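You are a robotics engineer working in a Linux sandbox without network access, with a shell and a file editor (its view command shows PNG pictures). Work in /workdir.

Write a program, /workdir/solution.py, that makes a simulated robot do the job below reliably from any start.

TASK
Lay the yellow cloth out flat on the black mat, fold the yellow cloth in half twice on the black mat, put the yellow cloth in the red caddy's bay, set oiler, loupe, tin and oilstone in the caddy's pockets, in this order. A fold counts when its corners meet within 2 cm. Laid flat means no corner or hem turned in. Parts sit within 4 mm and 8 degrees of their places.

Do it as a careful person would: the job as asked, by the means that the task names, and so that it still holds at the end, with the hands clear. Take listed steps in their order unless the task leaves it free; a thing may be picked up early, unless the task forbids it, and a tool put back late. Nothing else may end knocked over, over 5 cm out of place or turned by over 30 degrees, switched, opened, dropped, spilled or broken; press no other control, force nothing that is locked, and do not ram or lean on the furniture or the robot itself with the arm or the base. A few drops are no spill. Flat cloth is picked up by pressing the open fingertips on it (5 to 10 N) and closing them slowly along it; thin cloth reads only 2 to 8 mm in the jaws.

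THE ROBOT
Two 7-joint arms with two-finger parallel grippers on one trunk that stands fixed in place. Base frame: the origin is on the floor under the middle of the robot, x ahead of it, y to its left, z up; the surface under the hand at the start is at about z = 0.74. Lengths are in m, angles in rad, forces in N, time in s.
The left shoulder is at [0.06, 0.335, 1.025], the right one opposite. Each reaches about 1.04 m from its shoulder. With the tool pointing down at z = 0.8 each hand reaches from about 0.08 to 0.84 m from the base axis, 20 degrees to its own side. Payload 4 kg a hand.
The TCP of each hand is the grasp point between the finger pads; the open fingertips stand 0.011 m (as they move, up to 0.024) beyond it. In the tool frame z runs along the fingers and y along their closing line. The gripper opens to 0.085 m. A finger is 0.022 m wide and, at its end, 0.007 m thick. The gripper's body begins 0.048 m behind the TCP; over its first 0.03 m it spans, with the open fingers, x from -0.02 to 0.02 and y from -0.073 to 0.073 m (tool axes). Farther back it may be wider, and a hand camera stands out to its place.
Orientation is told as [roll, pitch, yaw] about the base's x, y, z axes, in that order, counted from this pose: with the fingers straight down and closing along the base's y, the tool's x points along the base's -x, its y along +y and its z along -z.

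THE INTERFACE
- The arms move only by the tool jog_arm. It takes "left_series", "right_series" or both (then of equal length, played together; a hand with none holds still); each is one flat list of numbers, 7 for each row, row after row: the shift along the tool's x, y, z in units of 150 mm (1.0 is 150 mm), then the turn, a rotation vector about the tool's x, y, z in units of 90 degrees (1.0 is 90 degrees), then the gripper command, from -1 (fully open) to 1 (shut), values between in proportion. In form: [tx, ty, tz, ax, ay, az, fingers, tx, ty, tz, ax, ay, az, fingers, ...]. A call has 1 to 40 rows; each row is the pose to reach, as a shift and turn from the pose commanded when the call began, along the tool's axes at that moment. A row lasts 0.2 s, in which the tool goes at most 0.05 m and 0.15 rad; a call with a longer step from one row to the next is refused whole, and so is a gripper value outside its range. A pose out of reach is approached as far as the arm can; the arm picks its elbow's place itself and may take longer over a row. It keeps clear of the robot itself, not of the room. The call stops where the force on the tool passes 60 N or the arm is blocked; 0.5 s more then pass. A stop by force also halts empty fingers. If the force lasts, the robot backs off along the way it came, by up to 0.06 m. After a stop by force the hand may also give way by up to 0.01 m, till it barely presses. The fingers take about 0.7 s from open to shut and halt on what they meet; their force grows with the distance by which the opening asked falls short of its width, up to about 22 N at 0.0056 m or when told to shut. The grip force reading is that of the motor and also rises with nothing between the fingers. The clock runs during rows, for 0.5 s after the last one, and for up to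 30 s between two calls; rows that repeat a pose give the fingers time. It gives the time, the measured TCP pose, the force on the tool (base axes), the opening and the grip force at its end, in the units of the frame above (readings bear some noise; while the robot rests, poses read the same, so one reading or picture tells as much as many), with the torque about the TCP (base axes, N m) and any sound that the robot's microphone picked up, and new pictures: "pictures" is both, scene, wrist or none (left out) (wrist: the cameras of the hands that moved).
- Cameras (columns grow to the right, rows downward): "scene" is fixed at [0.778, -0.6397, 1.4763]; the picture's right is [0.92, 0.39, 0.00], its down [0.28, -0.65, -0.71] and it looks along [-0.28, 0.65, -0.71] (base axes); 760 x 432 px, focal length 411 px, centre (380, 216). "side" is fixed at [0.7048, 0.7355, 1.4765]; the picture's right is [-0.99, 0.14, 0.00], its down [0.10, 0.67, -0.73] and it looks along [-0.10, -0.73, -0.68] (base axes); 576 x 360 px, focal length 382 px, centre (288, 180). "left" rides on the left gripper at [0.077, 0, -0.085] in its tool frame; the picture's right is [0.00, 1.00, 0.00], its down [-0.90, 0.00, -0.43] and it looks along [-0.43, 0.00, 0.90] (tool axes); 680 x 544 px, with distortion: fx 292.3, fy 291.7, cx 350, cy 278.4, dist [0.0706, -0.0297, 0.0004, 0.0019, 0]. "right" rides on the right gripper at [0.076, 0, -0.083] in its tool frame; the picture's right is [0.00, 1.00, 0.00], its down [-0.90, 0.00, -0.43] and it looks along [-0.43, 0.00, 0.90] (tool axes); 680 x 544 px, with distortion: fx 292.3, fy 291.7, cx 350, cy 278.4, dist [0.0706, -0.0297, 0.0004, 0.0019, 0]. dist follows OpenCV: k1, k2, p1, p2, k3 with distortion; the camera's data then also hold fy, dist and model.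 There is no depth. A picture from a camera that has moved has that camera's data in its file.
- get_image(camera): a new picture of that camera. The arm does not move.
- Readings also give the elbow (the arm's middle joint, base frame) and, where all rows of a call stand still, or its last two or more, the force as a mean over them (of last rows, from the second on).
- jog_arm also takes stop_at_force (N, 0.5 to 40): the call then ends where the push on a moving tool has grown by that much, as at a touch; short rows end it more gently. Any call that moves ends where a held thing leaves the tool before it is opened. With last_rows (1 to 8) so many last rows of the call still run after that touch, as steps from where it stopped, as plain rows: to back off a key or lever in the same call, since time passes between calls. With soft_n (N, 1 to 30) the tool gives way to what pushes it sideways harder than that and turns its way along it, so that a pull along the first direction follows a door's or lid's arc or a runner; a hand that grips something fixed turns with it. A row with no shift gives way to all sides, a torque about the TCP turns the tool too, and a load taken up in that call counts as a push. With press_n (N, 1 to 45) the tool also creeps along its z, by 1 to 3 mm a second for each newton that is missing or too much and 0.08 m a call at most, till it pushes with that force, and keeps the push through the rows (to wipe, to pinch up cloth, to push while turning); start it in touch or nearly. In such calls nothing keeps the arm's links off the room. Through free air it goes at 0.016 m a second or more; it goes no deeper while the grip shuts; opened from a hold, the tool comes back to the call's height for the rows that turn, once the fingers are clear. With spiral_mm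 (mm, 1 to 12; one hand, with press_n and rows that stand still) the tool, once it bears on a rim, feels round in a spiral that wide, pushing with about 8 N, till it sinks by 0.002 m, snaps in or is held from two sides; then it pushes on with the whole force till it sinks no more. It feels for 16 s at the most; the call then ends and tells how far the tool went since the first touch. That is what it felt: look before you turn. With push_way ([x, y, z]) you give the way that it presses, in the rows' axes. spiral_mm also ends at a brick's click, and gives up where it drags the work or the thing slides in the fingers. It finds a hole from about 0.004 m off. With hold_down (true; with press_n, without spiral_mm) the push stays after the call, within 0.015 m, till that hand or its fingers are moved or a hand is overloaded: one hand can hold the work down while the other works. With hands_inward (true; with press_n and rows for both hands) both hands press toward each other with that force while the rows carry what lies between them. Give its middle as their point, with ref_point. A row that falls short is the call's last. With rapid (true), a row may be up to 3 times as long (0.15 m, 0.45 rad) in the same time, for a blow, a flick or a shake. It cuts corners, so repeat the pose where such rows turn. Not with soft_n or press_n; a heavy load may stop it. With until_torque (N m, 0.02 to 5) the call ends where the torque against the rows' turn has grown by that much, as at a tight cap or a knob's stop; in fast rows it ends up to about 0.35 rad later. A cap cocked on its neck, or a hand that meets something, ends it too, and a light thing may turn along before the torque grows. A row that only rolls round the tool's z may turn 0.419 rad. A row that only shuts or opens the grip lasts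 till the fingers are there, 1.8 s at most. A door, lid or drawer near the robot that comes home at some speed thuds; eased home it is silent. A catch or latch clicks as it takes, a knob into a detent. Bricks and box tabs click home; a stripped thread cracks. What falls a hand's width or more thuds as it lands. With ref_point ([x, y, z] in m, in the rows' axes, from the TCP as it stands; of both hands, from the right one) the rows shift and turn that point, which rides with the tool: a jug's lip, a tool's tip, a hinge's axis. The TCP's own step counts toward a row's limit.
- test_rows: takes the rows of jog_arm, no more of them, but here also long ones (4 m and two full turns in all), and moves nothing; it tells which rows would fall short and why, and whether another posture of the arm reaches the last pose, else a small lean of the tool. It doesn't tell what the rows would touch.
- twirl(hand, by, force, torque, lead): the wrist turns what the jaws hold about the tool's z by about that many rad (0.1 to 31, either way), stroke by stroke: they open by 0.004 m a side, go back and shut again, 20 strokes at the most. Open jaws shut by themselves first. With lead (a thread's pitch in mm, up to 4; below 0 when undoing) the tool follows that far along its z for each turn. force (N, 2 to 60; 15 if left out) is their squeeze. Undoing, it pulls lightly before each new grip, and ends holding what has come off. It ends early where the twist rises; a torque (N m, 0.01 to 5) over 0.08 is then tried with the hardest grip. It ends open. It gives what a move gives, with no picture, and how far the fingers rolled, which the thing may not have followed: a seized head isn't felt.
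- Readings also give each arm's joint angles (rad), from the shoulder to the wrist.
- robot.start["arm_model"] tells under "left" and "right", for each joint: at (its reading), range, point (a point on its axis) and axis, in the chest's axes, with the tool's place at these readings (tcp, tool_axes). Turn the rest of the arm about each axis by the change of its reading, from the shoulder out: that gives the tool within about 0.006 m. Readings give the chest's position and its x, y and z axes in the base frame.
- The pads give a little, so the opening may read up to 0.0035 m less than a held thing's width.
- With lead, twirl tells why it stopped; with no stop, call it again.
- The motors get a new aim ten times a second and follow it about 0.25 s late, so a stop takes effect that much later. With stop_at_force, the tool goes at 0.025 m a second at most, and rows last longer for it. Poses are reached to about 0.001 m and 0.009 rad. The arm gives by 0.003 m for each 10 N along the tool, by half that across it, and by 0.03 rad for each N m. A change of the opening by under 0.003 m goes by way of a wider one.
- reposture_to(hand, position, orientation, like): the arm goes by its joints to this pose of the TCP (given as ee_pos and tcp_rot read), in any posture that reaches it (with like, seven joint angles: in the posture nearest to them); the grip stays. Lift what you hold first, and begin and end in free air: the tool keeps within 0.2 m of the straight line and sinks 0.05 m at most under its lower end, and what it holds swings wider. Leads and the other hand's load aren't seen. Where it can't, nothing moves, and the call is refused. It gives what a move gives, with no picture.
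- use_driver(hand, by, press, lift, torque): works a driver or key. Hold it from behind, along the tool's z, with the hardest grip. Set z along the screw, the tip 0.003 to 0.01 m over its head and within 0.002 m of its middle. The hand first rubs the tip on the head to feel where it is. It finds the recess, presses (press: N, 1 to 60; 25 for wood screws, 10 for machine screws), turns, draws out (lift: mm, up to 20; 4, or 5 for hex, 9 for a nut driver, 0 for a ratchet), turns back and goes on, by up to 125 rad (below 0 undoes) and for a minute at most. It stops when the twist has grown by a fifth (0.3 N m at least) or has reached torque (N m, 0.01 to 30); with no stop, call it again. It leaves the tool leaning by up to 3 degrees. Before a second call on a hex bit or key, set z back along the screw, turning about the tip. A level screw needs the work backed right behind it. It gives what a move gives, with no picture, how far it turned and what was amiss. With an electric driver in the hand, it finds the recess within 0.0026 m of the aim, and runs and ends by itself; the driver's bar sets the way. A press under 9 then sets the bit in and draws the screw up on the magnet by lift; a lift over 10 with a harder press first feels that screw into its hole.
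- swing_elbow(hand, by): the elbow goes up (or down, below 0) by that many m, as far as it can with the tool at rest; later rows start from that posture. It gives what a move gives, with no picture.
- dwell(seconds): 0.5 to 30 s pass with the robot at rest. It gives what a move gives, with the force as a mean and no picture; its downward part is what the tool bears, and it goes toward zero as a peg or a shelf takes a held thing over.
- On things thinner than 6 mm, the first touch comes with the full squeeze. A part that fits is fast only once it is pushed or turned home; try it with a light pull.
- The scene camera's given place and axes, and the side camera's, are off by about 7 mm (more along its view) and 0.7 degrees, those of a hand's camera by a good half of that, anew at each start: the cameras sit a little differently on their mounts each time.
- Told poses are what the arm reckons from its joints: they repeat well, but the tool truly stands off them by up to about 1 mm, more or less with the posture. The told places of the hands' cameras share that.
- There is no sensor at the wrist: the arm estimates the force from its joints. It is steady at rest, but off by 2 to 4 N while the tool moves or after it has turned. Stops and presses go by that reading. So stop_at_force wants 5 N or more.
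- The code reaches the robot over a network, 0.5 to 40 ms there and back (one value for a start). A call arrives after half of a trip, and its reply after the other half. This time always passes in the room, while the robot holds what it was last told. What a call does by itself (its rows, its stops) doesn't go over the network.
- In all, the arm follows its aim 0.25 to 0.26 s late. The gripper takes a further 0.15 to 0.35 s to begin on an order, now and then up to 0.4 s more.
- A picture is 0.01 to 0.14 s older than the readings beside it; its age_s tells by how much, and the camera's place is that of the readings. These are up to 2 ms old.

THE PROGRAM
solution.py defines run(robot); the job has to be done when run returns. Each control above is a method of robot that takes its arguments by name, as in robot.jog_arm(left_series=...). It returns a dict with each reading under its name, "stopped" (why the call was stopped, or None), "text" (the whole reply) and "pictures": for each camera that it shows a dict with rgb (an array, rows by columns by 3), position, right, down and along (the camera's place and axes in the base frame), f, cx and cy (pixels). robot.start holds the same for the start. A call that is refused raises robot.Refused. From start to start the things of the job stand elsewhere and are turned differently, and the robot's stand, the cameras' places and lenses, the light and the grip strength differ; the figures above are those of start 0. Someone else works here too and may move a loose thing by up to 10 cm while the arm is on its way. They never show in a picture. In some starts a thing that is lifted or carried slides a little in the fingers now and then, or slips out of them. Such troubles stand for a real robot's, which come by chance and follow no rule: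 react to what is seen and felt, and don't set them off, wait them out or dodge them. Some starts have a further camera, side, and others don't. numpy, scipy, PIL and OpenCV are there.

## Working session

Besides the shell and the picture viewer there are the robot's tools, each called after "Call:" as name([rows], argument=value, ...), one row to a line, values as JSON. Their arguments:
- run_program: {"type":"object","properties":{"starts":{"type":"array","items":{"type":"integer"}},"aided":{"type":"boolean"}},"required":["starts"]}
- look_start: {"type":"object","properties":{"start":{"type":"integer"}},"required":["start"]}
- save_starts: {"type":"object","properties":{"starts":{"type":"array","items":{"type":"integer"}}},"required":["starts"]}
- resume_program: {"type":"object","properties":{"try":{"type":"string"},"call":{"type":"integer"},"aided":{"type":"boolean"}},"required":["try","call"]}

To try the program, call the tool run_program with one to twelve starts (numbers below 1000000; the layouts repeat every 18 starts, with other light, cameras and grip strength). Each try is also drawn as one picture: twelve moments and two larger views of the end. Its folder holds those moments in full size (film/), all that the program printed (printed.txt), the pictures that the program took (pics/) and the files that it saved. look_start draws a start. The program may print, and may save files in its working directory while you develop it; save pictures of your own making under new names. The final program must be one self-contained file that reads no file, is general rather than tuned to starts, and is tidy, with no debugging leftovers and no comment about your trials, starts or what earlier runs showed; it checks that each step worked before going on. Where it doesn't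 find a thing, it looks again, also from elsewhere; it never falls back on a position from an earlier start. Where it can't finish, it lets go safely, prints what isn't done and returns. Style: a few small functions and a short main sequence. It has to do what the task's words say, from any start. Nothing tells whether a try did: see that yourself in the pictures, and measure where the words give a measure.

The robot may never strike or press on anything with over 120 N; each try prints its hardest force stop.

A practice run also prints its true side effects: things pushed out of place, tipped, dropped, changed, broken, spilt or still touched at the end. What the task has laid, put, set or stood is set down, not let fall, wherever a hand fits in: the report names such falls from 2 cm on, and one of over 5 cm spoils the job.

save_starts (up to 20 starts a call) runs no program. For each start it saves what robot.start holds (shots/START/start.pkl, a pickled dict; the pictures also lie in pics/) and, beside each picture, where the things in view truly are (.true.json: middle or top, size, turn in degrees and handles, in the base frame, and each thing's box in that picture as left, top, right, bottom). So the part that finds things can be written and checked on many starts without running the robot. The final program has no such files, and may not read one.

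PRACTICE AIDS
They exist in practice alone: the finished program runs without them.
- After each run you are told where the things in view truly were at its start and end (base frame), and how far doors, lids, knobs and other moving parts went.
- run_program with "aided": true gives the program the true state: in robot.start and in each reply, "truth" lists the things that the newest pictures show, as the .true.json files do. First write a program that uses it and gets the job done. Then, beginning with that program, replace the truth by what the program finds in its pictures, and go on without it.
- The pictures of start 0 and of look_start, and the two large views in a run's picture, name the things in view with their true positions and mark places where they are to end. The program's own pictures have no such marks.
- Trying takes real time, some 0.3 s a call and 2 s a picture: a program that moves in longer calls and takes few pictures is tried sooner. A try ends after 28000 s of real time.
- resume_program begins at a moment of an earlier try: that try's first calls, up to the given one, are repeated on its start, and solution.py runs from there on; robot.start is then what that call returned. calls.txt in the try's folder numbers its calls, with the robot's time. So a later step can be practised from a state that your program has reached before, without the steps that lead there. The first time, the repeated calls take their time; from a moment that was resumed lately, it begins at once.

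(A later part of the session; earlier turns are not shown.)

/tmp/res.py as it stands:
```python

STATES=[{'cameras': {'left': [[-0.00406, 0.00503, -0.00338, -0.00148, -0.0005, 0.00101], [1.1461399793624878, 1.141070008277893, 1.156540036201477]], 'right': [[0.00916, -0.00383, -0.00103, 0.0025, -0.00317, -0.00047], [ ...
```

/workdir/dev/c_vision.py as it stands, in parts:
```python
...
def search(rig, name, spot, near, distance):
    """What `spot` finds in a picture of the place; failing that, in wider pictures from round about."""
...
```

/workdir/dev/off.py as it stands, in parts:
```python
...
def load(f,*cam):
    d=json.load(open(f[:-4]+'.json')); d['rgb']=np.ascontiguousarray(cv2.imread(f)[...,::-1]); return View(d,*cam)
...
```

```bash
cd /workdir/dev; tail -c +28700 d_cloth.py; cat e_parts.py f_main.py; cat dbg.py; cat mk.sh; cat /tmp/p.py
```

```text
gap * direction(inward), MAT_Z + height, inward - np.pi / 2, gap, lean=lean * direction(inward))


def tow_route(caddy, start, inward):
    """Places, heights and directions to swing the folded cloth round on the mat and draw it over the rim."""
    pivot, final = start + TOW_ARM * direction(inward), caddy[2] + np.pi / 2
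    turns = np.linspace(inward, final, int(abs(final - inward) / 0.3) + 1)
    way_in = [(from_frame(caddy, BAY + [0, y]), height, final) for y, height in ((0.16, 0.038), (0.07, 0.038), (-0.02, 0.02))
              if y < to_frame(caddy, pivot)[1] - TOW_ARM]
    swing = [(pivot - TOW_ARM * direction(turn), turn) for turn in turns]
    swing = [(xy, np.interp(to_frame(caddy, xy)[1], [0.18, 0.27], [0.038, 0.012]), turn) for xy, turn in swing]
    return swing + way_in + [(from_frame(caddy, BAY + [0, -0.065]), 0.005, final)]


def tow(bench, outline, crease):
    """Grip the middle of the last crease, the side nearest to `crease`, and draw the cloth into the bay; gives where it let go."""
    rig, hand, corners = bench.rig, nearest_hand(bench.caddy), full_corners(outline)[0]
    middle = min((corners + np.roll(corners, 1, 0)) / 2, key=lambda xy: np.linalg.norm(xy - crease))
    inward = bearing(corners.mean(0) - middle)
    spot = middle + (0.016 - depth_in(outline, middle)) * direction(inward)
    dbg_cloth("stow", bench, {hand: crease_grip(hand, spot, 0.001, inward)})  #DBG
    if touch_down(rig, {hand: crease_grip(hand, spot, 0.001, inward, 0.045)}):
        rig.go(hand, *[crease_grip(hand, spot, 0.001, inward, gap) for gap in np.linspace(0.045, 0, 16)], speed=0.03, hold=3)
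    dbg_note(rig, f"gripped {rig.gap(hand)}"); dbg_snap(rig, hand, tips_at(rig.pose(hand)), 130)  #DBG
    if holding(rig, [hand]):
        rig.go(hand, *[crease_grip(hand, *place) for place in tow_route(bench.caddy, spot, inward)], speed=0.08)
    dbg_note(rig, f"towed {rig.gap(hand)}"); dbg_snap(rig, hand, tips_at(rig.pose(hand)), 130)  #DBG
    p = rig.pose(hand)
    bench.cloth = tips_at(p)[:2] + 0.06 * direction(p[3] + np.pi / 2)
    release(rig, hand, 0.02)
    return tips_at(p)[:2]


def stow(bench):
    """Put the folded cloth in the bay; false if it is not, or does not stay, well folded."""
    crease = bench.cloth - 0.08 * direction(bench.mat[2])
    for _ in range(5):
        bench.find_caddy()
        outline = bench.see_cloth()
        if not is_packet(outline) or in_bay(bench.caddy, outline):
            dbg_cloth("end", bench)  #DBG
            return is_packet(outline)
        crease = tow(bench, outline, crease)
    return False


def put_cloth_away(bench):
    """Spread, fold and stow the cloth, beginning anew whenever a step does not come out right."""
    trouble = "the cloth could not be folded and stowed"
    for _ in range(12):
        try:
            if halve(bench, spread(bench)) and fold_over(bench) and stow(bench):
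                return
        except (Failure, bench.rig.robot.Refused) as error:
            dbg("Failure (caught)", error, __import__("traceback").format_exc())  #DBG
            trouble = error
            stand_back(bench.rig)
    raise Failure(trouble)


# ---------------------------------------------------------------- seeing the caddy and the parts

def rim_of(sides):
    """Points round a circle or an oblong, and the outward direction at each."""
    if len(sides) == 1:
        normals = direction(np.arange(48) * np.pi / 24).T
        return normals * sides[0] / 2, normals
    normals = direction(np.arange(48) // 12 * np.pi / 2).T
    along = np.tile(np.linspace(-0.8, 0.8, 12), 4)[:, None]
    return (normals + along * leftward(normals.T).T) * sides / 2, normals


def fit_rim(view, image, frame, rim, z, spans):
    """Move a rim onto the edges where the image rises outward; gives its frame, its oversize and the share that fits."""
    def misfit(x):
        errors = np.sum((to_frame(x[:3], edge) - points) * normals, axis=1) - x[3]
        return 1000 * np.append(errors * (rise > 0), 0.002 * (x[2] - frame[2]))

    points, normals = rim
    x = np.append(frame, 0.0)
    for span in spans:
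        across = np.arange(-span, span, 0.00025)
        probes = from_frame(x[:3], points[:, None] + across[:, None] * normals[:, None])
        index, rise = steepest(view.sample(at_height(probes, z), image), 3)
        edge = from_frame(x[:3], points + (0.00025 * index[:, None] - span) * normals)
        fit = least_squares(misfit, x, loss="cauchy", f_scale=span * 120, x_scale=0.01)
        x = fit.x
    return x[:3], x[3], np.mean((np.abs(fit.fun[:-1]) < 1) & (rise > 0))


def spot_red(view):
    """The outline of the largest red patch, or None."""
    plan = Plan((0.6, 0.0), 1.0, STRIP_Z, 0.003)
    patches = plan.outlines(cv2.morphologyEx(view.sample(plan.points, view.mask(RED)), cv2.MORPH_CLOSE, np.ones((3, 3))) > 0.5)
    return patches[0] if patches and area(patches[0]) > 0.008 else None


def spot_caddy(view, last):
    """The caddy's frame, with its pockets toward -x, or None. Once its turn is known, that is taken to be about the same."""
    outline = spot_red(view)
    if outline is None or np.abs(np.sort(box_of(outline)[1]) - np.sort(CADDY_SIDES)).max() > 0.025:
        return None
    rims = [(rim_of(part.hole)[0] + part.pocket, rim_of(part.hole)[1]) for part in PARTS]
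    fits = [fit_rim(view, view.rgb[..., 0], box_of(outline)[0] + [0, 0, turn], np.hstack(rims), STRIP_Z, (0.008, 0.004, 0.003))
            for turn in np.arange(4) * np.pi / 2]
    frame = max(fits, key=lambda fit: np.cos(fit[0][2] - last[2]) if len(last) == 3 else fit[2])[0]
    dbg("CADDY", frame.round(4), [round(fit[2], 2) for fit in fits])  #DBG
    return np.array([*frame[:2], wrap(frame[2])])


def pocket_of(caddy, part):
    return np.array([*from_frame(caddy, part.pocket), caddy[2]])


def stencils(sides, angle, step):
    """Weights that average over a patch of these sides, and over the band round it."""
    local = to_frame([0, 0, angle], Plan((0, 0), 25.001 * step, 0.0, step).points[..., :2])
    beyond = np.linalg.norm(local, axis=2) - sides[0] / 2 if len(sides) == 1 else (np.abs(local) - np.divide(sides, 2)).max(2)
    return [np.float32(zone / zone.sum()) for zone in (beyond < 0, (beyond > 0.002) & (beyond < 0.012))]


def spot_part(view, part, near, half=0.4):
    """The rough frame of a standing part in a picture, or None."""
    plan = Plan(near, half, TABLE_Z + part.level - 0.003, 0.002)
    colours = np.dstack([view.sample(plan.points, view.mask(colour)) for colour in part.colours])
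    angles, scores = np.arange(0, np.pi, np.pi if len(part.sides) == 1 else np.pi / 18), []
    for angle in angles:
        patch, band = stencils(part.sides, angle, plan.step)
        rarest = np.atleast_3d(cv2.filter2D(colours, -1, patch)).min(2)
        scores.append(np.minimum(cv2.filter2D(colours.max(2), -1, patch), 6 * rarest) - cv2.filter2D(colours[..., 0], -1, band))
    scores = np.array(scores)
    best = np.unravel_index(np.argmax(scores - 0.4 * np.linalg.norm(plan.points[..., :2] - near[:2], axis=2)), scores.shape)
    SCORE[:] = [scores[best], scores]  #DBG
    return np.array([*plan.points[best[1:]][:2], angles[best[0]]]) if scores[best] > 0.55 else None


def measure_part(view, part, near, foot=TABLE_Z):
    """The exact frame of a part that stands at the height `foot` about under the camera, or None."""
    frame = spot_part(view, part, near, 0.06)
    if frame is None:
        return None
    image = np.log(view.rgb.max(2) + 20) if BLACK in part.colours else -np.float32(view.mask(part.colours[0]))
    frame, oversize, share = fit_rim(view, image, frame, rim_of(part.sides), foot + part.level, (0.006, 0.004, 0.003))
    dbg_part("PART", part, frame, oversize, share, view)  #DBG
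    return frame if share > 0.6 and abs(oversize) < 0.0015 else None


def measure_pocket(view, part, caddy):
    """The exact frame of the part's empty pocket, or None if it is not there."""
    frame, oversize, share = fit_rim(view, view.rgb[..., 0], pocket_of(caddy, part), rim_of(part.hole), STRIP_Z, (0.007, 0.004, 0.003))
    dbg("POCKET", part.name, np.round((frame - pocket_of(caddy, part)) * 1000, 1), round(oversize * 1000, 1), round(share, 2))  #DBG
    return frame if share > 0.65 and abs(oversize) < 0.0025 else None


class Bench:
    """Where the mat, the caddy and the parts were last seen."""

    def __init__(self, rig):
        self.rig, self.parts = rig, {}
        self.mat = calibrate(rig, find_mat(rig))
        self.lane = -0.025 * side_of(self.mat)      # how far to the left of the mat's middle the cloth is spread
        red = spot_red(rig.picture("scene"))
        self.caddy = self.mat[:2] if red is None else red.mean(0)
        self.find_caddy()
        self.survey()
        self.cloth = self.front()

    def see_cloth(self):
        """The cloth's outline, seen from about straight above."""
        def spot(view):
            self.note_parts(view, 0.14)
            return spot_cloth(view)

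        for _ in range(3):
            aim, outline = self.cloth, search(self.rig, "cloth", spot, self.cloth, 0.46)
            self.cloth = box_of(outline)[0][:2]
            if np.linalg.norm(self.cloth - aim) < 0.08:
                break
        return outline

    def find_caddy(self):
        self.caddy = search(self.rig, "caddy", lambda view: spot_caddy(view, self.caddy), self.caddy[:2] - [0.04, 0], 0.42)

    def front(self):
        """The middle of the table between the robot and the caddy."""
        return self.caddy[:2] - [0.26, 0]

    def survey(self):
        self.note_parts(look(self.rig, nearest_hand(self.front()), self.front(), 0.45), 0.4)

    def note_parts(self, view, within):
        """Take note of the parts that this picture shows in a new place."""
        for part in PARTS:
            frame = spot_part(view, part, self.parts.get(part, self.front()), within)
            if frame is not None and (part not in self.parts or np.linalg.norm((frame - self.parts[part])[:2]) > 0.01):
                self.parts[part] = frame
                dbg_part("SEEN", part, frame, 0, SCORE[0], view)  #DBG

    def obstacles(self, but=None):
        """Balls that cover the parts and the caddy's edges."""
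        rims = (rim_of(BAY_SIDES + 0.004)[0] + BAY, 0.762), (rim_of(CADDY_SIDES - 0.014)[0], STRIP_Z - 0.008)
        balls = [at_height(at_height(from_frame(self.caddy, rim), z), 0.009) for rim, z in rims]
        return np.vstack(balls + [part_balls(part, frame, TABLE_Z) for part, frame in self.parts.items() if part is not but])


def part_balls(part, frame, foot):
    rim = from_frame(frame, rim_of(np.subtract(part.sides, 0.016))[0][::3])
    balls = [[*xy, foot + z] for xy in rim for z in np.linspace(0.008, part.level - 0.006, int(part.level / 0.016) + 1)]
    return at_height(balls + [[*frame[:2], foot + z] for z in np.arange(part.height - 0.008, part.level - 0.01, -0.014)], 0.01)


# ---------------------------------------------------------------- placing the parts

def grip_pose(part, xy, foot, heading, gap=0.0):
    """The hand round a part whose foot is at this place; the camera's side is the high one."""
    p = pose(xy, foot + part.level, heading, gap, part.lean * direction(heading))
    p[:3] -= (finger_reach(part.sides[0]) - part.bite) * tool_axes(p)[:, 2]
    return p


def camera_over(p, xy):
    """The pose shifted so that its camera stands straight over this place."""
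    return changed(p, shift=xy[:2] - p[:2] - (tool_axes(p) @ [0.076, 0, -0.083])[:2])


def best_grip(bench, hand, part, frame, headings):
    """Of these headings, the one that is in reach and leaves the most room round the hand."""
    def merit(heading):
        p = grip_pose(part, frame, TABLE_Z, heading, part.sides[0] + 0.012)
        in_reach = all(reachable(hand, q) and stretch(hand, q) > ARM_FOLDED for q in (changed(p, 0.06), camera_over(p, frame)))
        room = min(clearance(body(hand, p), bench.obstacles(part)), 0.015)
        return in_reach + room - 0.003 * abs(heading - outward(hand, frame))

    return max((outward(hand, frame) + wrap(heading - outward(hand, frame)) for heading in headings), key=merit)


def holds_part(rig, hand, part):
    return rig.grip[hand] == 0 and -0.011 < rig.gap(hand) - part.sides[0] < 0.004


def pick(bench, hand, part):
    """Find the part, look at it from straight above and grip it; true if the hand has it."""
    rig, near = bench.rig, bench.parts.get(part, bench.front())
    frame = bench.parts[part] = search(rig, part.name, lambda view: spot_part(view, part, near), near, 0.36)
    headings = np.arange(-1.5, 1.6, 0.15) + outward(hand, frame) if len(part.sides) == 1 else frame[2] + np.pi * np.array([-0.5, 0.5])
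    heading, gap = best_grip(bench, hand, part, frame, headings), part.sides[0] + 0.014
    over = TABLE_Z + max(part.height - part.level + 0.03, 0.07)
    rig.travel({hand: leaned(hand, camera_over(grip_pose(part, frame, TABLE_Z + 0.13, heading, gap), frame)),
                other(hand): aside(other(hand), frame)})
    rig.go(hand, camera_over(grip_pose(part, frame, over, heading, gap), frame), speed=0.15, hold=1)
    exact = measure_part(rig.picture(hand), part, frame)
    if exact is None or np.linalg.norm(exact[:2] - frame[:2]) > 0.015:
        return False
    heading += wrap(exact[2] - frame[2], np.pi)
    rig.go(hand, *[grip_pose(part, exact, foot, heading, gap) for foot in (over, TABLE_Z + 0.04)], speed=0.12)
    if rig.go(hand, grip_pose(part, exact, TABLE_Z, heading, gap), stop_at_force=7):
        rig.go(hand, grip_pose(part, exact, TABLE_Z, heading))
    if not holds_part(rig, hand, part):
        release(rig, hand, gap)
    return holds_part(rig, hand, part)


def release(rig, hand, gap):
    p = changed(rig.pose(hand), gap=gap)
    rig.go(hand, p)
    back = -0.03 * tool_axes(p)[:, 2]
    rig.go(hand, changed(p, back[2], back[:2]), leaned(hand, changed(p, 0.13, back[:2])), speed=0.12)


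def lift_needed(obstacles, hand, part, p):
    """How far this pose must be raised for the hand and the part that it holds to be clear."""
    held = part_balls(part, [*tips_at(p)[:2], p[3] + np.pi / 2], tips_at(p)[2] + part.bite - part.level)
    balls = np.vstack([body(hand, changed(p, gap=part.sides[0])), held])
    return next((lift for lift in np.arange(0, 0.12, 0.005) if clearance(balls + [0, 0, lift, 0], obstacles) > 0.003), 0.12)


def carry_part(bench, hand, part, goal):
    """Take the part to the goal at the goal's height, round other things rather than over them; true if it is still held."""
    start, obstacles, shares, ways = bench.rig.pose(hand), bench.obstacles(part), np.linspace(0, 1, 15), []
    start[2] = goal[2]
    for bend in (0, 0.04, -0.04, 0.08, -0.08, 0.12, -0.12):
        way = start + np.outer(shares, goal - start)
        way[:, :2] += np.outer(bend * np.sin(np.pi * shares), leftward(unit((goal - start)[:2])))
        way[:, 2] += ndimage.maximum_filter1d([lift_needed(obstacles, hand, part, p) for p in way], 3)
        ways.append((way[:, 2].max() + way[:, 2].mean() + 0.1 * abs(bend), way))
    bench.rig.go(hand, *[leaned(hand, p) for p in min(ways, key=lambda way: way[0])[1]], speed=0.1, hold=1)
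    return holds_part(bench.rig, hand, part)


def over_pocket(bench, hand, part):
    """Carry the part to the caddy and measure its pocket; gives the pose that seats it, or None."""
    rig, pocket = bench.rig, pocket_of(bench.caddy, part)
    headings = [part.heading] if part.lean else [side * part.heading + turn for side in (-1, 1) for turn in (0, np.pi)]
    heading = best_grip(bench, hand, part, pocket, pocket[2] + np.array(headings))
    if not carry_part(bench, hand, part, camera_over(grip_pose(part, pocket, STRIP_Z + 0.012, heading), pocket)):
        return None
    exact = measure_pocket(rig.picture(hand), part, bench.caddy)
    if exact is None:
        return None
    bench.caddy[:2] += (exact - pocket)[:2]
    return grip_pose(part, exact, FLOOR_Z, heading)


def seat(rig, hand, part, seated):
    """Lower the part into its pocket, feeling round for it if it meets the rim; true if it went in."""
    rig.go(hand, changed(seated, rig.pose(hand)[2] - seated[2]), speed=0.1)
    rig.go(hand, changed(seated, 0.02), changed(seated, -0.001), speed=0.015, stop_at_force=6)
    if holds_part(rig, hand, part) and rig.pose(hand)[2] > seated[2] + 0.005:
        rig.play({hand: [rig.pose(hand)] * 5}, press_n=8, spiral_mm=5, push_way=downward(rig, [hand]))
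    return rig.pose(hand)[2] < seated[2] + 0.011


def put_back(bench, hand, part, picked):
    """Stand the part where it was taken from."""
    if carry_part(bench, hand, part, changed(picked, 0.032)):
        bench.rig.go(hand, changed(picked, -0.002), stop_at_force=6)


def sits(bench, hand, part):
    """Whether the part is seen upright at the bottom of its pocket."""
    bench.find_caddy()
    pocket = pocket_of(bench.caddy, part)
    p = camera_over(pose(pocket, 0.9, outward(hand, pocket), FULL_GAP), pocket)
    bench.rig.travel({hand: leaned(hand, p), other(hand): aside(other(hand), pocket)})
    frame = measure_part(bench.rig.picture(hand), part, pocket, FLOOR_Z)
    askew = frame is None or (len(part.sides) == 2 and abs(wrap(frame[2] - pocket[2], np.pi)) > 0.1)
    return not askew and np.linalg.norm(frame[:2] - pocket[:2]) < 0.004


def set_part(bench, part):
    """Set a part in its pocket."""
    rig, hand = bench.rig, nearest_hand(bench.caddy)
    for _ in range(6):
        if not pick(bench, hand, part):
            continue
        picked = rig.pose(hand)
        seated = over_pocket(bench, hand, part)
        if (seated is None or not seat(rig, hand, part, seated)) and holds_part(rig, hand, part):
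            put_back(bench, hand, part, picked)
        release(rig, hand, part.sides[0] + 0.005)
        if sits(bench, hand, part):
            bench.parts[part] = pocket_of(bench.caddy, part)
            return
    raise Failure(f"the {part.name} does not sit in its pocket")
SCORE = []  #DBG


# ---------------------------------------------------------------- the job

def stand_back(rig):
    """Set down whatever is still held and take the hands clear."""
    for hand in HANDS:
        if rig.grip[hand] == 0 and rig.gap(hand) > EMPTY:
            rig.go(hand, changed(rig.pose(hand), MAT_Z + 0.015 - tips_at(rig.pose(hand))[2]), stop_at_force=6)
        if rig.pose(hand)[2] < 0.88:
            release(rig, hand, min(rig.gap(hand) + 0.008, FULL_GAP))
    rig.travel({hand: rest_pose(hand) for hand in HANDS})


@guarded  #DBG
def run(robot):
    rig = Rig(robot)
    dbg_truth(robot.start); _N[0] = 0  #DBG
    undone = ["cloth"] + [part.name for part in PARTS]
    try:
        bench = Bench(rig)
        dbg_bench(bench)  #DBG
        put_cloth_away(bench)
        undone.remove("cloth")
        for part in PARTS:
            set_part(bench, part)
            undone.remove(part.name)
            dbg("DONE", part.name[:4])  #DBG
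    except (Failure, robot.Refused) as error:
        dbg("Failure", error, __import__("traceback").format_exc())  #DBG
        print(f"Stopped: {error}. Not put away: {', '.join(undone)}.")
    try:
        stand_back(rig)
    except (Failure, robot.Refused) as error:
        print(f"The hands could not be taken back: {error}.")

import time as _time, pickle as _pickle
_T0 = _time.time(); TRUTH = {}; LAST = []; _N = [0, 0]
def dbg(*a):
    with open("log.txt", "a") as f: print(*a, file=f)
def dbg_truth(reply):
    _N[0] += 1
    for t in reply.get("truth") or []: TRUTH[t["name"]] = t
def dbg_call(rig, rows, first, options):
    s = rig.state; dbg_truth(s)
    out = f"  #{_N[0]} t={s['time']:.1f} real={_time.time()-_T0:.0f} {options or ''}"
    for h, poses in rows.items():
        goal = poses[first:first + 40][-1]; p = rig.pose(h)
        miss = np.linalg.norm(goal[:3] - p[:3])
        out += f" | {h[0]} {np.round(p[:6], 3).tolist()} gap={s[h+'_finger_gap']} F={s[h+'_ft_force']}"
        if miss > 0.012 and not options: out += f" MISS {miss:.3f} q={s[h+'_joint angles']}"
    extra = [l for l in s["text"].split("\n") if not l.startswith(("left", "right", "chest", "time"))]
    dbg(out, *extra)
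    if s["time"] > globals().get("CAP", 1e9): raise TimeoutError("cap")
def dbg_cloth(tag, bench, poses={}):
    view, outline = LAST; mid = box_of(outline)[0][:2]
    half = 0.25 if openness(outline) > 0.31 or tag[:3] in ("one", "far", "hem") else 0.125
    plan = Plan(bench.mat[:2] - [0.02, 0] if on_mat(bench.mat, mid) and half > 0.2 else mid, half, MAT_Z + 0.002, half / 220)
    im = np.ascontiguousarray(view.sample(plan.points).clip(0, 255).astype(np.uint8)[..., ::-1])
    px = lambda p: tuple(int(round(v)) for v in (np.asarray(p[:2]) - plan.origin) / plan.step)
    c = TRUTH.get("yellow cloth")
    if c:
        k = np.array(c["own_corners"])
        for q, col in zip(k, ((0, 0, 255), (0, 255, 0), (255, 0, 255), (255, 255, 0))): cv2.circle(im, px(view.ground(view.pixels(q), MAT_Z + 0.002)[0]), 5, col, 2)
        dbg("CLOTH", tag, c["own_corners"], c["lies_open"], c["top_z"], "hems", np.linalg.norm((k - np.roll(k, -1, 0))[:, :2], axis=1).round(3).tolist(), "spread", np.linalg.norm((k[:, None] - k)[..., :2], axis=2).max().round(3), f"#{_N[0]}")
    else: dbg("CLOTH", tag, "[[]]", round(openness(outline), 2), f"#{_N[0]}")
    for p in poses.values():
        for s in (1, -1): cv2.line(im, *[px(from_frame([*tips_at(p)[:2], p[3]], [x, s * (p[6] / 2 + 0.003)])) for x in (-0.011, 0.011)], (255, 60, 0), 2)
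    im = np.ascontiguousarray(im.transpose(1, 0, 2)[::-1, ::-1])
    cv2.putText(im, f"{tag} #{_N[0]} a={openness(outline):.3f}", (4, im.shape[0] - 6), 0, 0.7, (255, 255, 255), 2)
    _N[1] += 1
    cv2.imwrite(f"d{_N[1]:02d}.jpg", im)
    _pickle.dump(dict(tag=tag, call=_N[0], outline=outline, mat=bench.mat, truth=c, poses=poses, parts={p.name: f for p, f in bench.parts.items()}), open(f"d{_N[1]:02d}.pkl", "wb"))

def dbg_held(tag, x=None):
    c = TRUTH.get("yellow cloth")
    dbg("HELD", tag, x is not None and np.round(np.array(x) * 1000).astype(int).tolist(), c and np.round((np.array(c["own_corners"]) - [0, 0, MAT_Z]) * 1000).astype(int).tolist())

def guarded(main):
    def run(robot):
        try: main(robot)
        except Exception:
            import traceback; dbg("EXC", traceback.format_exc())
    return run

def resumed(robot):
    rig = Rig(robot); dbg_truth(robot.start); eye = rig.picture("scene").eye
    STATE = min(globals()["STATES"], key=lambda s: np.linalg.norm(eye - s["eye"])); _N[0] = STATE["call"] + 1
    rig.cameras = {h: (np.array(m), np.array(g)) for h, (m, g) in STATE["cameras"].items()}
    bench = Bench.__new__(Bench); bench.rig = rig; bench.mat = np.array(STATE["mat"]); bench.caddy = np.array(STATE["caddy"]); bench.parts = {p: np.array(STATE["parts"][p.name]) for p in PARTS if p.name in STATE["parts"]}; bench.cloth = np.array(STATE["cloth"]); dbg_bench(bench)
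    return bench

def dbg_bench(bench):
    dbg("STATE", dict(cameras={h: [np.round(x, 5).tolist() for x in c] for h, c in bench.rig.cameras.items()}, mat=bench.mat.round(5).tolist(), caddy=bench.caddy.round(5).tolist()))

TRUE_NAME = {"oiler": "small oiler", "loupe": "black loupe", "tin": "marking blue tin", "oilstone": "orange oilstone"}
def dbg_part(tag, part, frame, oversize, share, view):
    t = TRUTH.get(TRUE_NAME[part.name])
    dbg(tag, part.name, f"#{_N[0]}", frame.round(4).tolist(), "err", t and np.round((frame[:2] - t["centre"][:2]) * 1000, 1).tolist(), t and t["foot_top_z"], t and t["tilt"], "over", round(oversize * 1000, 1), "share", round(float(share), 2))

def dbg_note(rig, tag):
    rig.picture("scene"); dbg_held(tag, [tips_at(p) - [0, 0, MAT_Z] for p in rig.poses().values()])

def dbg_snap(rig, hand, xyz, r=110):
    v = rig.picture(hand); u = np.clip(v.pixels(np.array(xyz)).astype(int), r, [680 - r, 544 - r]); _N[1] += 1
    cv2.imwrite(f"c{_N[1]:02d}.jpg", v.rgb[u[1] - r:u[1] + r, u[0] - r:u[0] + r, ::-1].clip(0, 255).astype(np.uint8), [1, 95])
#!/bin/bash
# mk.sh main.py : debug build
cd /workdir; cat dev/a_head.py dev/b_motion.py dev/c_vision.py dev/d_cloth.py $(ls dev/e_parts.py 2>/dev/null) dev/dbg.py "$@" > solution.py; python3 dev/lint.py solution.py; date
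def sub(f,a,b):
    f='/workdir/dev/'+f; s=open(f).read(); assert s.count(a)==1,(f,a,s.count(a)); open(f,'w').write(s.replace(a,b))
```

```bash
cd /workdir; diff dev_bak6/d_cloth.py dev/d_cloth.py | grep -n -A6 -B6 "length - 0.0" | head -60; cat dev/e37.py; cat dev/t37.sh; cat dev/res.py; cat dev/sum.py; ls /workdir | head -30; ls /workdir/runs 2>/dev/null | tail -5
```

```text
52-494c499
53-<     misfit = min((np.abs([length, width] - hems * [1, 0.5]) / [0.018, 0.009]).max() for hems in (HEMS, HEMS[::-1]))
54----
55->     misfit = min((np.abs([length, width] - (hems + 0.003) * [1, 0.5]) / [0.012, 0.008]).max() for hems in (HEMS, HEMS[::-1]))
56-523,525c528,530
57-<             station(((length / 2, width, 0.11), 90, 0.0, (0, -1.1)), ((length / 2, 0.027, 0.11), 90, 0.0, (0, 0.1))),
58:<             station(((length - 0.052, width, 0.055), 35, 0.0, (0, -0.9)), ((length - 0.057, 0.027, 0.055), 90, 0.0, (-0.3, 0.1))),
59:<             station(((length - 0.014, width, 0.012), 0, 0.0, (0, -0.65)), ((length - 0.022, 0.027, 0.01), 90, 0.0, (-0.4, 0.1)))]
60----
61->             station(((length / 2, width, 0.11), 90, 0.0, (0, -1.1)), ((length / 2, 0.025, 0.11), 90, 0.0, (0, 0.1))),
62:>             station(((length - 0.07, width, 0.04), 30, 0.0, (0, -0.8)), ((length - 0.07, 0.024, 0.03), 90, 0.0, (-0.3, 0.1))),
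63:>             station(((length - 0.028, width, 0.012), 0, 0.0, (0, -0.65)), ((length - 0.027, 0.023, 0.01), 90, 0.0, (-0.4, 0.1)))]
64-548,550c553,558
65-<     sides = np.sort(box_of(outline)[1])
66-<     dbg("PACKET?", round(openness(outline), 3), sides_of(outline).round(3), sides.round(3), full_corners(outline)[1].round(3))  #DBG
67-<     return np.abs(sides - HEMS / 2).max() < 0.018 and area(outline) > 0.88 * sides.prod()
68----
69->     frame, sides = box_of(outline)

@guarded
def run(robot):
    bench = resumed(robot); rig = bench.rig
    outline = bench.see_cloth()
    if openness(outline) < 0.4 or halve(bench, outline) and fold_over(bench):
        stow(bench)
#!/bin/bash
cd /workdir; python3 dev/res.py 064_start7@90,064_start1@90,064_start8@100,064_start12@113,064_start3@141 "TOW_ARM=0.1; TOW_BITE=0.016" "$@"; dev/mk.sh /tmp/res.py dev/e37.py
import sys,re,glob,pickle,json,numpy as np
# res.py TRY@CALL[,TRY@CALL...] [lines] : constants for resumed runs -> /tmp/res.py
out=[]
for item in sys.argv[1].split(','):
    name,call=item.split('@'); d=f'/workdir/runs/{name}'; call=int(call)
    eye=json.load(open(sorted(glob.glob(d+'/pics/*_scene.json'))[0]))['position']
    m=re.search(r'^STATE (.*)$',open(d+'/log.txt').read(),re.M) or re.search(r'^STATE=(.*)$',open(d+'/solution.py').read(),re.M)
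    S=eval(m[1]); P=min((pickle.load(open(f,'rb')) for f in glob.glob(d+'/d*.pkl')),key=lambda p:abs(p['call']-call))
    S['parts']={k:np.round(v,4).tolist() for k,v in P['parts'].items()}; S['cloth']=((P['outline'].min(0)+P['outline'].max(0))/2).round(3).tolist()
    out.append(dict(S,call=call,eye=eye))
open('/tmp/res.py','w').write(f"\nSTATES={out}\n"+'\n'.join(sys.argv[2:])+'\n')
import sys,glob,re,numpy as np
# sum.py RUN : one line of events per start
for d in sorted(glob.glob(f'/workdir/runs/{sys.argv[1]}_start*'),key=lambda d:int(d.split('start')[1])):
    out=[];t=0
    for l in open(d+'/log.txt'):
        m=re.match(r'  #\d+ t=([\d.]+)',l)
        if m:
            t=int(float(m[1]))
            if 'Force stop' in l or 'blocked' in l: out.append('FORCE'+l.split()[0])
            if 'left the tool' in l and 'press_n' not in l: out.append('~')
            if 'thud' in l: out.append('THUD'+l.split()[0])
            if 'MISS' in l and 'left the tool' not in l: out.append('miss'+l.split()[0])
        elif l.startswith('CLOTH'):
            tag=l.split()[1]; m=re.search(r'(\[\[.*?\]\]) ([\d.]+)',l); K=np.array(eval(m[1]))
            s=f"{tag[:5] if tag in('fold1','strip','stow','end') else tag[0]}{int(float(m[2])*100)}"
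            if tag in('stow','end') and K.size: D=K[:,None]-K; s=f"{tag}<{np.linalg.norm(D[...,:2],axis=2).max()*1000:.0f}/{np.linalg.norm(D,axis=2).max()*1000:.0f}>"
            if tag=='strip' and K.size: D=np.sort(np.linalg.norm((K[:,None]-K)[...,:2],axis=2),1)[:,1]; s=f"strip<{D.max()*1000:.0f}>"
            out.append(s+(f"@{t}" if tag in('fold1','end') else ''))
        elif l.startswith('PINCH'): out.append('X')
        elif l.startswith('SLIP'): out.append('GIVEUP' if 'give' in l else 'SLIP')
        elif l.startswith('UNWIND'): out.append('UNWIND')
        elif l.startswith('POCKET'): out.append('p')
        elif l.startswith('DONE'): out.append(l.split()[1])
        elif l.startswith(('Failure','TimeoutError')) or re.match(r'\w*Error',l): out.append(l.strip()[:70])
    print(d.split('/')[-1][4:],' '.join(out),f"@{t}")
__pycache__
dev
dev_bak1
dev_bak2
dev_bak3
dev_bak4
dev_bak5
dev_bak6
pics
runs
shots
solution.py
start0
summ.py
101_start16
101_start17
101_start4
101_start7
101_start9
```

```bash
cd /workdir; python3 dev/sum.py 100; python3 dev/sum.py 101; grep -h UNWIND runs/101_*/log.txt runs/100_*/log.txt | head -20; cat dev/trace.py
```

```text
start0 o28 h37 d88 fold199@130 strip<23> stow<27/27> end<21/21>@230 p oile p loup p tin p oils @339
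start1 o25 f43 X f43 h33 X o34 f32 f35 h31 ~ SLIP o26 f36 h45 d72 d73 h87 d90 d97 d96 i99 fold199@523 strip<8> stow<11/22> end<9/20>@627 p oile p loup p tin p oils @728
start2 o23 f39 h44 h66 d92 fold198@192 strip<11> stow<14/18> end<7/11>@290 p oile p loup p tin p p oils @461
start3 o25 f47 h52 d77 d87 fold197@180 strip<14> stow<11/15> end<5/11>@287 p oile p loup p tin p oils @405
start5 o24 f32 X f32 h32 d88 d99 i100 fold1100@212 miss#100 strip<13> stow<30/30> end<22/22>@321 p oile p loup p tin p oils @424
start6 o23 f41 h36 d82 d82 i98 i99 h99 d97 d97 fold198@323 strip<32> end<35/35>@398 f28 miss#155 UNWIND UNWIND miss#163 h35 h53 d91 d99 d100 fold199@571 strip<11> stow<14/16> end<5/14>@673 p oile p loup p tin p oils @781
start8 o28 h36 h44 d85 d96 fold1100@188 strip<10> stow<19/22> end<13/16>@295 p oile p loup ~ p tin p oils @419
start9 o24 h42 d78 d95 d93 fold1100@164 strip<7> stow<25/25> end<10/10>@262 p oile p loup p tin p oils @369
start10 o25 o27 f30 miss#58 f22 f22 o21 h47 ~ SLIP f34 h40 h71 d89 d99 fold198@438 miss#169 strip<19> stow<21/23> end<23/23>@537 p oile p p loup p tin p oils @696
start12 o22 X o22 o21 h33 d82 d84 h85 X h82 d90 fold198@289 miss#124 UNWIND miss#126 miss#127 Failure row 1 steps farther than a row can; nothing moved Traceback (m @322
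start0 o28 h35 ~ SLIP f33 h44 f48 h49 d72 d72 h82 d82 d84 i99 fold198@402 strip<29> stow<27/27> end<9/15>@506 p oile p loup p tin p oils @632
start4 o20 f43 f47 f34 h26 d75 d91 fold198@239 strip<8> stow<16/17> stow<16/17> ~ stow<17/17> end<34/34>@377 o28 miss#177 f28 h48 d82 d96 fold199@504 strip<11> stow<14/14> end<36/36>@610 o27 miss#267 UNWIND UNWIND X miss#276 o27 f26 miss#299 o18 TimeoutError: cap @750
start7 o26 f52 h57 d79 d80 h89 X h86 X h84 d83 d93 d94 i98 h98 d93 d99 i98 i98 fold198@418 strip<16> stow<16/24> end<15/29>@525 p oile p loup p tin p oils @640
start9 o24 f28 f28 f38 h36 d83 d98 i97 i97 fold197@293 strip<24> stow<24/26> stow<24/26> stow<24/26> stow<24/26> stow<24/26> o27 h39 X h38 f36 h65 miss#259 UNWIND UNWIND d83 d97 i99 fold199@705 strip<9> TimeoutError: cap @769
start10 o25 f30 h52 h69 d73 d84 fold198@210 miss#99 strip<27> end<157/157>@286 o26 miss#120 UNWIND o16 o36 h38 d91 fold1100@452 strip<19> stow<50/50> end<42/44>@551 o27 o28 f47 f45 miss#260 UNWIND UNWIND h65 TimeoutError: cap @754
start11 o23 f34 h46 X h49 d77 d92 fold1100@211 strip<9> stow<12/15> stow<12/15> end<15/15>@338 p oile p loup p tin p oils @470
start12 o22 X o22 o19 h45 d75 d76 h86 miss#99 ~ SLIP h25 f38 o41 f41 f48 h67 d82 d95 i99 i99 h99 X h94 d81 d83 d83 h83 d85 d97 i98 i99 o98 TimeoutError: cap @750
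start13 o23 f48 f48 ~ SLIP f25 o34 f36 h42 h70 h69 d92 d98 d99 i98 fold198@439 strip<19> stow<30/30> end<29/30>@537 o25 miss#220 o27 miss#228 UNWIND UNWIND o20 f50 h50 h67 TimeoutError: cap @751
start14 o23 o32 f46 h50 h71 d95 fold197@232 strip<6> end<22/23>@307 f27 miss#121 UNWIND UNWIND miss#129 f30 f39 h37 h28 h43 f37 h47 X h46 d79 d92 d94 i95 h96 miss#267 ~ SLIP TimeoutError: cap @750
start15 o25 h36 h34 d74 d91 i100 h100 d82 d94 d99 i99 fold199@297 strip<22> stow<26/29> end<34/35>@397 p oile p loup p tin ~ ~ p Failure the oilstone does not sit in its pocket Traceback (most recent @592
start16 o24 f31 X f33 miss#56 h36 d83 d93 i100 i100 fold1100@246 strip<7> end<13/21>@319 o26 f28 f54 h44 h46 d85 d88 d98 i98 i98 fold198@589 strip<16> GIVEUP o25 f40 h46 d76 TimeoutError: cap @753
start17 o22 f40 h37 d72 d97 fold1100@172 strip<6> stow<9/14> end<8/11>@264 p oile p loup p tin p oils @376
UNWIND left [-0.033, 1.349, -1.927, 0.829, -1.473, -1.936, 3.058]
UNWIND right [-0.38, 0.728, -1.087, 1.511, 0.656, 1.302, -0.271]
UNWIND left [0.052, 1.173, -1.876, 0.675, -1.562, -1.962, 3.056]
UNWIND right [0.143, 0.286, -0.194, 1.679, 0.054, 1.176, -0.044]
UNWIND left [-0.068, 1.292, -1.836, 0.637, -1.511, -1.635, 3.06]
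UNWIND right [0.34, 0.979, -0.422, 0.902, 0.6, 0.897, -0.541]
UNWIND left [-0.115, 1.318, -1.829, 0.822, -1.562, -1.892, 3.058]
UNWIND right [-0.853, 0.525, -1.068, 1.527, 0.463, 1.325, -0.456]
UNWIND left [0.009, 1.438, -1.939, 1.025, -1.532, -1.574, 3.06]
UNWIND right [0.321, 0.452, -0.147, 1.581, 0.072, 1.117, -0.269]
UNWIND left [-0.099, 1.236, -2.025, 0.883, -1.501, -2.039, 3.054]
UNWIND left [1.279, 1.066, 0.4, 0.747, 0.141, 1.101, 1.726]
UNWIND right [0.368, 0.899, -0.305, 1.018, 0.326, 0.763, -0.197]
UNWIND left [-0.209, 1.306, -1.848, 0.848, -1.574, -1.906, 3.056]
import sys,glob,re,numpy as np
# trace.py RUN : corner tracks through each fold; order near-bottom near-top far-bottom far-top, mm from the mat's middle
for d in sorted(glob.glob(f'/workdir/runs/{sys.argv[1]}_start*'),key=lambda d:int(d.split('start')[1])):
    if sys.argv[2:] and d.split('start')[1] not in sys.argv[2:]: continue
    L=open(d+'/log.txt').read(); mat=np.r_[eval(re.search(r'^STATE (.*)$',L,re.M)[1])['mat'][:2],0]*1000; last=''
    f=lambda K:' '.join('%d,%d,%d'%tuple(np.round(k-mat)) for k in K)
    for l in L.split('\n'):
        w=l.split()
        if l.startswith('CLOTH') and w[1] in('fold1','strip','stow','end') and w[1]!=last:
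            K=np.array(eval(re.search(r'\[\[.*?\]\]',l)[0]))*1000-[0,0,743]; last=w[1]
            if w[1]=='fold1': o=np.argsort(2*K[:,0]+K[:,1]*(1 if mat[1]>0 else -1)); print('==',d.split('_')[-1],w[-1])
            print(' ',w[1].ljust(5),f(K[o]))
        elif l.startswith(('HELD up','HELD over','HELD grip ','HELD stand')):
            T,K=[np.array(eval(x)) for x in re.findall(r'\[\[.*?\]\]',l)]; print(' ',w[1].ljust(5),f(K[o]),'| tips',f(T))
```

```bash
cd /workdir; python3 dev/trace.py 100; python3 dev/trace.py 101 | cut -c1-150
```

```text
== start0 #60
  fold1 -185,-173,1 -181,119,3 84,-168,1 86,120,9
  strip -181,33,2 -178,37,5 79,3,8 94,20,10
  over  79,10,23 79,6,24 79,2,1 94,17,8 | tips 79,-5,15 75,-114,18
  stow  101,13,13 105,9,4 79,2,4 94,19,7
  end   -3,-291,16 0,-287,10 10,-304,6 -6,-291,11
== start1 #219
  fold1 -180,-168,17 -183,116,1 91,-165,18 95,120,4
  strip -185,118,1 -182,121,1 93,112,1 96,119,6
  over  76,115,19 76,109,19 89,115,1 91,121,6 | tips 75,96,13 82,-11,17
  stow  90,110,22 92,110,13 89,116,1 91,121,5
  end   -3,-295,21 -4,-293,15 -7,-293,2 -12,-293,6
== start2 #82
  fold1 -181,-172,7 -180,122,6 90,-169,10 92,123,3
  strip -186,75,1 -181,85,5 91,61,1 94,70,5
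  over  80,64,15 80,62,16 89,64,1 90,73,2 | tips 78,45,11 80,-59,16
  stow  98,68,14 101,64,12 89,64,1 90,73,1
  end   -6,-288,11 -2,-285,11 1,-288,2 -6,-287,5
== start3 #82
  fold1 -183,-161,2 -180,111,1 112,-159,1 113,116,1
  strip -191,98,3 -183,110,1 106,94,1 113,97,2
  over  94,88,19 95,89,16 105,94,1 108,99,2 | tips 94,74,13 97,-24,19
  stow  115,93,11 116,91,10 105,94,1 109,99,2
  end   12,-278,11 16,-275,12 16,-280,2 12,-277,4
== start5 #95
  fold1 -179,-166,3 -181,108,4 114,-164,7 105,103,15
  strip -186,25,3 -188,24,4 111,21,1 99,15,18
  over  91,15,17 91,10,27 108,20,1 101,15,13 | tips 92,1,13 98,-98,20
  stow  105,20,18 128,3,9 108,20,1 102,17,13
  end   -12,-288,17 4,-273,14 -7,-280,2 -5,-286,15
== start6 #130
  fold1 -189,-159,1 -182,111,16 98,-146,13 102,120,5
  strip -194,-18,9 -188,-1,22 101,-4,1 95,27,4
  over  80,-1,19 80,5,20 100,-4,1 94,27,2 | tips 81,-1,14 95,-105,20
  end   103,9,8 122,8,3 100,-4,1 93,27,3
== start6 #221
  fold1 -182,-172,3 -183,117,1 89,-166,1 85,130,1
  strip -192,-2,1 -182,3,1 84,10,2 85,15,2
  over  71,4,22 72,5,21 78,8,1 78,14,2 | tips 72,-11,13 81,-115,19
  stow  89,6,11 91,7,10 78,9,1 79,14,2
  end   -8,-292,15 -6,-290,14 -6,-288,2 -11,-290,2
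== start8 #83
  fold1 -181,-170,6 -180,124,3 93,-166,1 94,125,1
  strip -178,122,1 -176,122,6 96,95,9 97,105,10
  over  81,105,17 81,98,21 95,98,6 93,107,7 | tips 79,81,14 79,-24,17
  stow  86,107,18 102,97,7 96,98,3 94,107,3
  end   -11,-294,15 -4,-283,8 -1,-287,4 -10,-289,4
== start9 #76
  fold1 -181,-162,1 -183,113,2 114,-150,1 109,117,1
  strip -184,105,1 -180,111,4 111,94,11 111,100,13
  over  96,94,21 97,92,21 110,98,1 108,103,2 | tips 97,77,15 99,-20,19
  stow  105,96,5 129,91,8 109,98,1 108,103,2
  end   17,-278,7 20,-269,6 17,-275,2 13,-276,4
== start10 #164
  fold1 -182,-165,5 -181,109,5 113,-164,1 114,108,1
  strip -189,105,1 -186,114,5 100,87,18 105,105,24
  over  92,99,22 94,100,20 96,89,6 106,110,6 | tips 94,85,14 99,-14,19
  stow  112,97,20 110,100,16 96,89,6 106,108,8
  end   3,-283,17 3,-281,11 17,-296,4 -1,-282,6
== start12 #123
  fold1 -186,164,1 -183,-111,3 109,169,2 111,-107,1
== start0 #167
  fold1 -185,-168,8 -184,125,2 80,-164,19 91,126,1
  up    -195,103,27 -187,105,30 65,78,35 85,93,23 | tips 90,105,153 -165,105,156
  strip -195,29,1 -185,34,1 65,17,1 90,31,2
  over  65,28,22 66,25,15 59,22,1 83,36,1 | tips 65,13,13 62,-95,18
  stow  76,25,21 77,23,15 59,22,1 82,36,1
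  end   -3,-289,17 2,-285,15 -4,-287,2 -7,-284,4
== start4 #103
  fold1 -184,-160,2 -184,111,3 106,-149,13 113,117,1
  up    -195,103,33 -192,106,37 95,88,38 105,102,27 | tips 106,105,155 -165,105,155
  strip -195,16,4 -191,21,6 101,16,1 107,22,5
  over  81,11,24 82,11,22 93,20,1 98,27,5 | tips 82,1,11 77,-101,18
  stow  98,11,11 99,12,10 93,20,1 97,27,6
  end   22,-278,12 37,-247,12 25,-247,2 20,-244,9
== start4 #226
  fold1 -182,-170,10 -181,123,1 92,-170,1 96,124,4
  up    -193,96,28 -191,105,25 76,102,21 84,122,19 | tips 86,106,153 -166,105,154
  strip -189,26,1 -184,36,5 86,19,5 93,24,6
  over  70,18,21 70,17,21 85,19,3 88,26,6 | tips 69,4,12 62,-103,17
  stow  80,19,13 92,12,11 84,19,4 89,23,6
  end   -14,-316,13 5,-286,13 0,-288,6 -4,-287,8
== start7 #193
  fold1 -182,-164,14 -185,109,4 114,-167,4 100,102,17
  up    -181,132,36 -191,161,36 112,135,32 97,168,36 | tips 106,155,153 -165,155,154
  strip -179,77,1 -180,78,10 119,56,3 105,49,21
  over  95,57,17 95,53,23 113,59,4 102,57,17 | tips 94,39,13 84,-60,16
  stow  101,56,22 116,50,16 113,59,2 104,56,18
  end   7,-290,30 7,-277,17 -2,-281,4 1,-291,20
== start9 #124
  fold1 -180,-168,1 -182,123,1 87,-157,10 91,129,1
  up    -191,195,34 -187,208,23 74,177,34 84,215,24 | tips 86,191,155 -166,189,154
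  strip -190,102,1 -180,124,1 84,98,1 95,108,8
  over  61,99,16 73,103,13 84,99,1 89,113,6 | tips 72,88,12 64,-19,17
  stow  66,102,19 83,97,16 84,99,1 89,107,8
== start9 #301
  fold1 -182,-171,7 -186,124,1 88,-164,7 88,128,1
  up    -186,174,26 -187,192,26 80,183,25 84,200,18 | tips 87,192,153 -165,189,155
  strip -187,115,1 -185,121,2 88,113,1 89,122,5
== start10 #94
  fold1 -179,-176,1 -186,115,1 93,-170,2 88,120,1
  up    -189,187,24 -182,188,25 78,181,18 86,200,21 | tips 89,194,153 -166,188,154
  strip -189,113,5 -170,118,6 87,108,1 102,85,2
  over  75,98,20 -26,-1,4 84,109,1 100,87,2 | tips 76,87,11 66,-26,17
  end   92,96,1 -27,-2,4 84,109,1 102,83,2
== start10 #178
  fold1 -180,-171,9 -180,123,1 94,-176,7 97,118,1
  up    -180,195,24 -189,200,26 92,180,21 82,201,18 | tips 91,188,153 -166,192,154
  strip -183,103,1 -188,121,1 95,100,1 89,108,1
  over  44,105,5 67,103,19 94,100,3 87,108,2 | tips 67,88,12 57,-22,16
  stow  45,105,5 80,98,15 95,100,2 88,108,1
  end   -6,-312,18 15,-278,15 9,-273,4 4,-278,5
== start11 #92
  fold1 -182,-174,6 -185,120,1 91,-170,1 92,120,1
  up    -191,91,25 -188,105,27 68,117,29 86,121,20 | tips 89,106,153 -166,105,155
  strip -186,29,1 -183,34,1 89,18,6 94,26,7
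  over  72,23,22 73,21,23 92,20,2 94,29,2 | tips 72,8,14 66,-105,17
  stow  90,15,17 100,10,10 92,18,3 96,21,5
  end   7,-293,13 15,-280,11 8,-288,3 6,-283,6
== start13 #174
  fold1 -171,-166,1 -182,120,3 94,-172,8 88,118,1
  up    -178,147,33 -191,158,28 87,155,24 75,158,22 | tips 86,155,152 -166,155,154
  strip -171,67,5 -187,78,10 94,64,1 82,73,4
  over  60,60,4 69,73,16 94,65,1 90,72,1 | tips 69,56,12 66,-46,17
  stow  64,65,6 83,68,22 94,65,1 88,72,3
  end   65,65,7 84,68,22 94,65,1 88,72,3
== start14 #94
  fold1 -183,-158,1 -182,112,3 112,-163,1 111,112,8
  up    -182,181,32 -188,204,38 112,179,29 105,197,27 | tips 108,191,153 -166,190,155
  strip -180,110,1 -184,111,4 117,99,5 113,103,7
  over  92,99,16 92,96,23 112,102,4 107,105,9 | tips 92,82,13 86,-17,18
  end   108,101,12 124,90,12 112,102,5 109,106,6
== start15 #141
  fold1 -174,-174,16 -182,117,1 96,-177,7 92,117,11
  up    -169,70,29 -178,76,36 91,73,24 79,118,20 | tips 81,105,152 -165,103,154
  strip -169,19,1 -187,32,1 93,32,5 85,35,17
  over  62,14,7 67,27,18 86,34,6 80,38,11 | tips 66,16,13 66,-93,18
  stow  64,21,17 85,24,21 86,35,5 81,38,9
  end   11,-315,16 11,-289,25 0,-283,6 -4,-288,12
== start16 #109
  fold1 -184,-169,7 -181,121,11 88,-175,1 86,116,12
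  up    -185,100,30 -188,113,31 83,109,22 75,121,24 | tips 87,104,154 -164,106,155
  strip -178,34,5 -177,37,15 97,16,9 90,17,17
  over  76,12,17 76,10,26 96,17,4 90,17,12 | tips 75,-1,12 64,-109,16
  end   88,13,20 100,7,4 96,17,5 91,17,12
== start16 #241
  fold1 -179,-168,15 -185,119,1 87,-177,10 85,115,13
  up    -186,73,49 -194,75,39 75,79,23 72,105,22 | tips 77,105,152 -164,105,155
  strip -194,14,1 -196,30,3 79,21,1 75,24,17
== start17 #81
  fold1 -183,-172,1 -182,123,4 92,-171,4 91,119,13
  up    -189,161,25 -190,169,26 84,137,24 82,173,26 | tips 87,154,154 -166,155,155
  strip -184,83,2 -183,87,6 93,67,1 90,72,15
  over  73,74,24 74,73,25 90,69,1 88,74,11 | tips 73,55,13 67,-53,18
  stow  90,70,13 96,65,13 90,69,1 91,73,2
  end   -9,-295,13 -4,-289,13 -5,-292,3 -10,-292,4
```

```bash
cd /workdir; cat > /tmp/cz.py <<'E'
import glob,re,numpy as np
Z=[];seen=set();I=[]
for d in sorted(glob.glob('runs/*_start*')):
    try: L=open(d+'/log.txt').read().split('\n')
    except: continue
    prev=None
    for l in L:
        if l.startswith('CLOTH'):
            m=re.search(r'(\[\[.*?\]\]) ([\d.]+)',l)
            if not m: continue
            K=np.array(eval(m[1]))
            if not K.size: continue
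            tag=l.split()[1]
            if prev is not None and prev[0]=='iron' and (m[1],1) not in seen:
                seen.add((m[1],1)); P=prev[1]; way=int(prev[2]); o=np.argsort(P[:,0]*way)[2:]
                for i in o: I.append((d[5:],i,round((P[i,2]-.743)*1000),round((K[i,2]-.743)*1000),round(1000*(np.linalg.norm(K[i,:2]-K[:,:2].mean(0))-np.linalg.norm(P[i,:2]-K[:,:2].mean(0))))))
            prev=(tag,K,l.split()[2])
            if tag=='fold1' and float(m[2])>.95:
                key=tuple(np.round(K[:,:2].ravel()*200).astype(int))
                if key in seen: continue
                seen.add(key); Z.append((K[:,2]-.743)*1000)
Z=np.array(Z); print(len(Z),Z.mean(0),(Z>8).mean(0),(Z>12).mean(0))
print([x[1:] for x in I if x[2]>7 or x[3]>7])
E
python3 /tmp/cz.py; ls runs/101_start0/ | head -60; python3 - <<'E'
import pickle,glob
p=[pickle.load(open(f,'rb')) for f in sorted(glob.glob('/workdir/runs/101_start0/d*.pkl'))]
print([q['truth'] for q in p if q['tag']=='fold1'])
E
```

```text
46 [3.56521739 5.56521739 3.7826087  5.65217391] [0.15217391 0.2826087  0.10869565 0.2826087 ] [0.02173913 0.15217391 0.04347826 0.23913043]
[(np.int64(3), 20, 15, 13), (np.int64(3), 18, 22, 31), (np.int64(0), 11, 10, -11), (np.int64(3), 22, 17, 11), (np.int64(0), 10, 11, 1), (np.int64(0), 10, 8, 1), (np.int64(0), 12, 10, 1), (np.int64(1), 20, 18, 6), (np.int64(1), 18, 18, 0), (np.int64(0), 10, 6, 4), (np.int64(1), 12, 7, 15), (np.int64(1), 7, 9, 1), (np.int64(1), 8, 7, 0), (np.int64(0), 19, 17, 6), (np.int64(3), 11, 15, 11), (np.int64(2), 8, 7, 0), (np.int64(1), 10, 19, 27), (np.int64(2), 9, 10, 0), (np.int64(3), 12, 16, 10), (np.int64(3), 13, 12, 10), (np.int64(2), 16, 11, 5), (np.int64(1), 12, 7, 9), (np.int64(3), 16, 15, 1), (np.int64(1), 18, 13, 11), (np.int64(2), 11, 10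, 0), (np.int64(1), 12, 17, 22), (np.int64(3), 21, 14, 14), (np.int64(2), 8, 4, 3), (np.int64(1), 11, 11, 6), (np.int64(1), 11, 10, 0), (np.int64(0), 9, 7, 2)]
c16.jpg
c17.jpg
calls.txt
d01.jpg
d01.pkl
d02.jpg
d02.pkl
d03.jpg
d03.pkl
d04.jpg
d04.pkl
d05.jpg
d05.pkl
d06.jpg
d06.pkl
d07.jpg
d07.pkl
d08.jpg
d08.pkl
d09.jpg
d09.pkl
d10.jpg
d10.pkl
d11.jpg
d11.pkl
d12.jpg
d12.pkl
d13.jpg
d13.pkl
d14.jpg
d14.pkl
d15.jpg
d15.pkl
d18.jpg
d18.pkl
film
film.png
log.txt
pics
printed.txt
solution.py
[{'name': 'yellow cloth', 'centre': [0.674, 0.173, 0.745], 'corners': [[0.536, 0.32, 0.745], [0.535, 0.027, 0.751], [0.8, 0.031, 0.762], [0.811, 0.321, 0.744]], 'top_z': 0.762, 'own_corners': [[0.535, 0.027, 0.751], [0.8, 0.031, 0.762], [0.811, 0.321, 0.744], [0.536, 0.32, 0.745]], 'lies_open': 0.98}]
```

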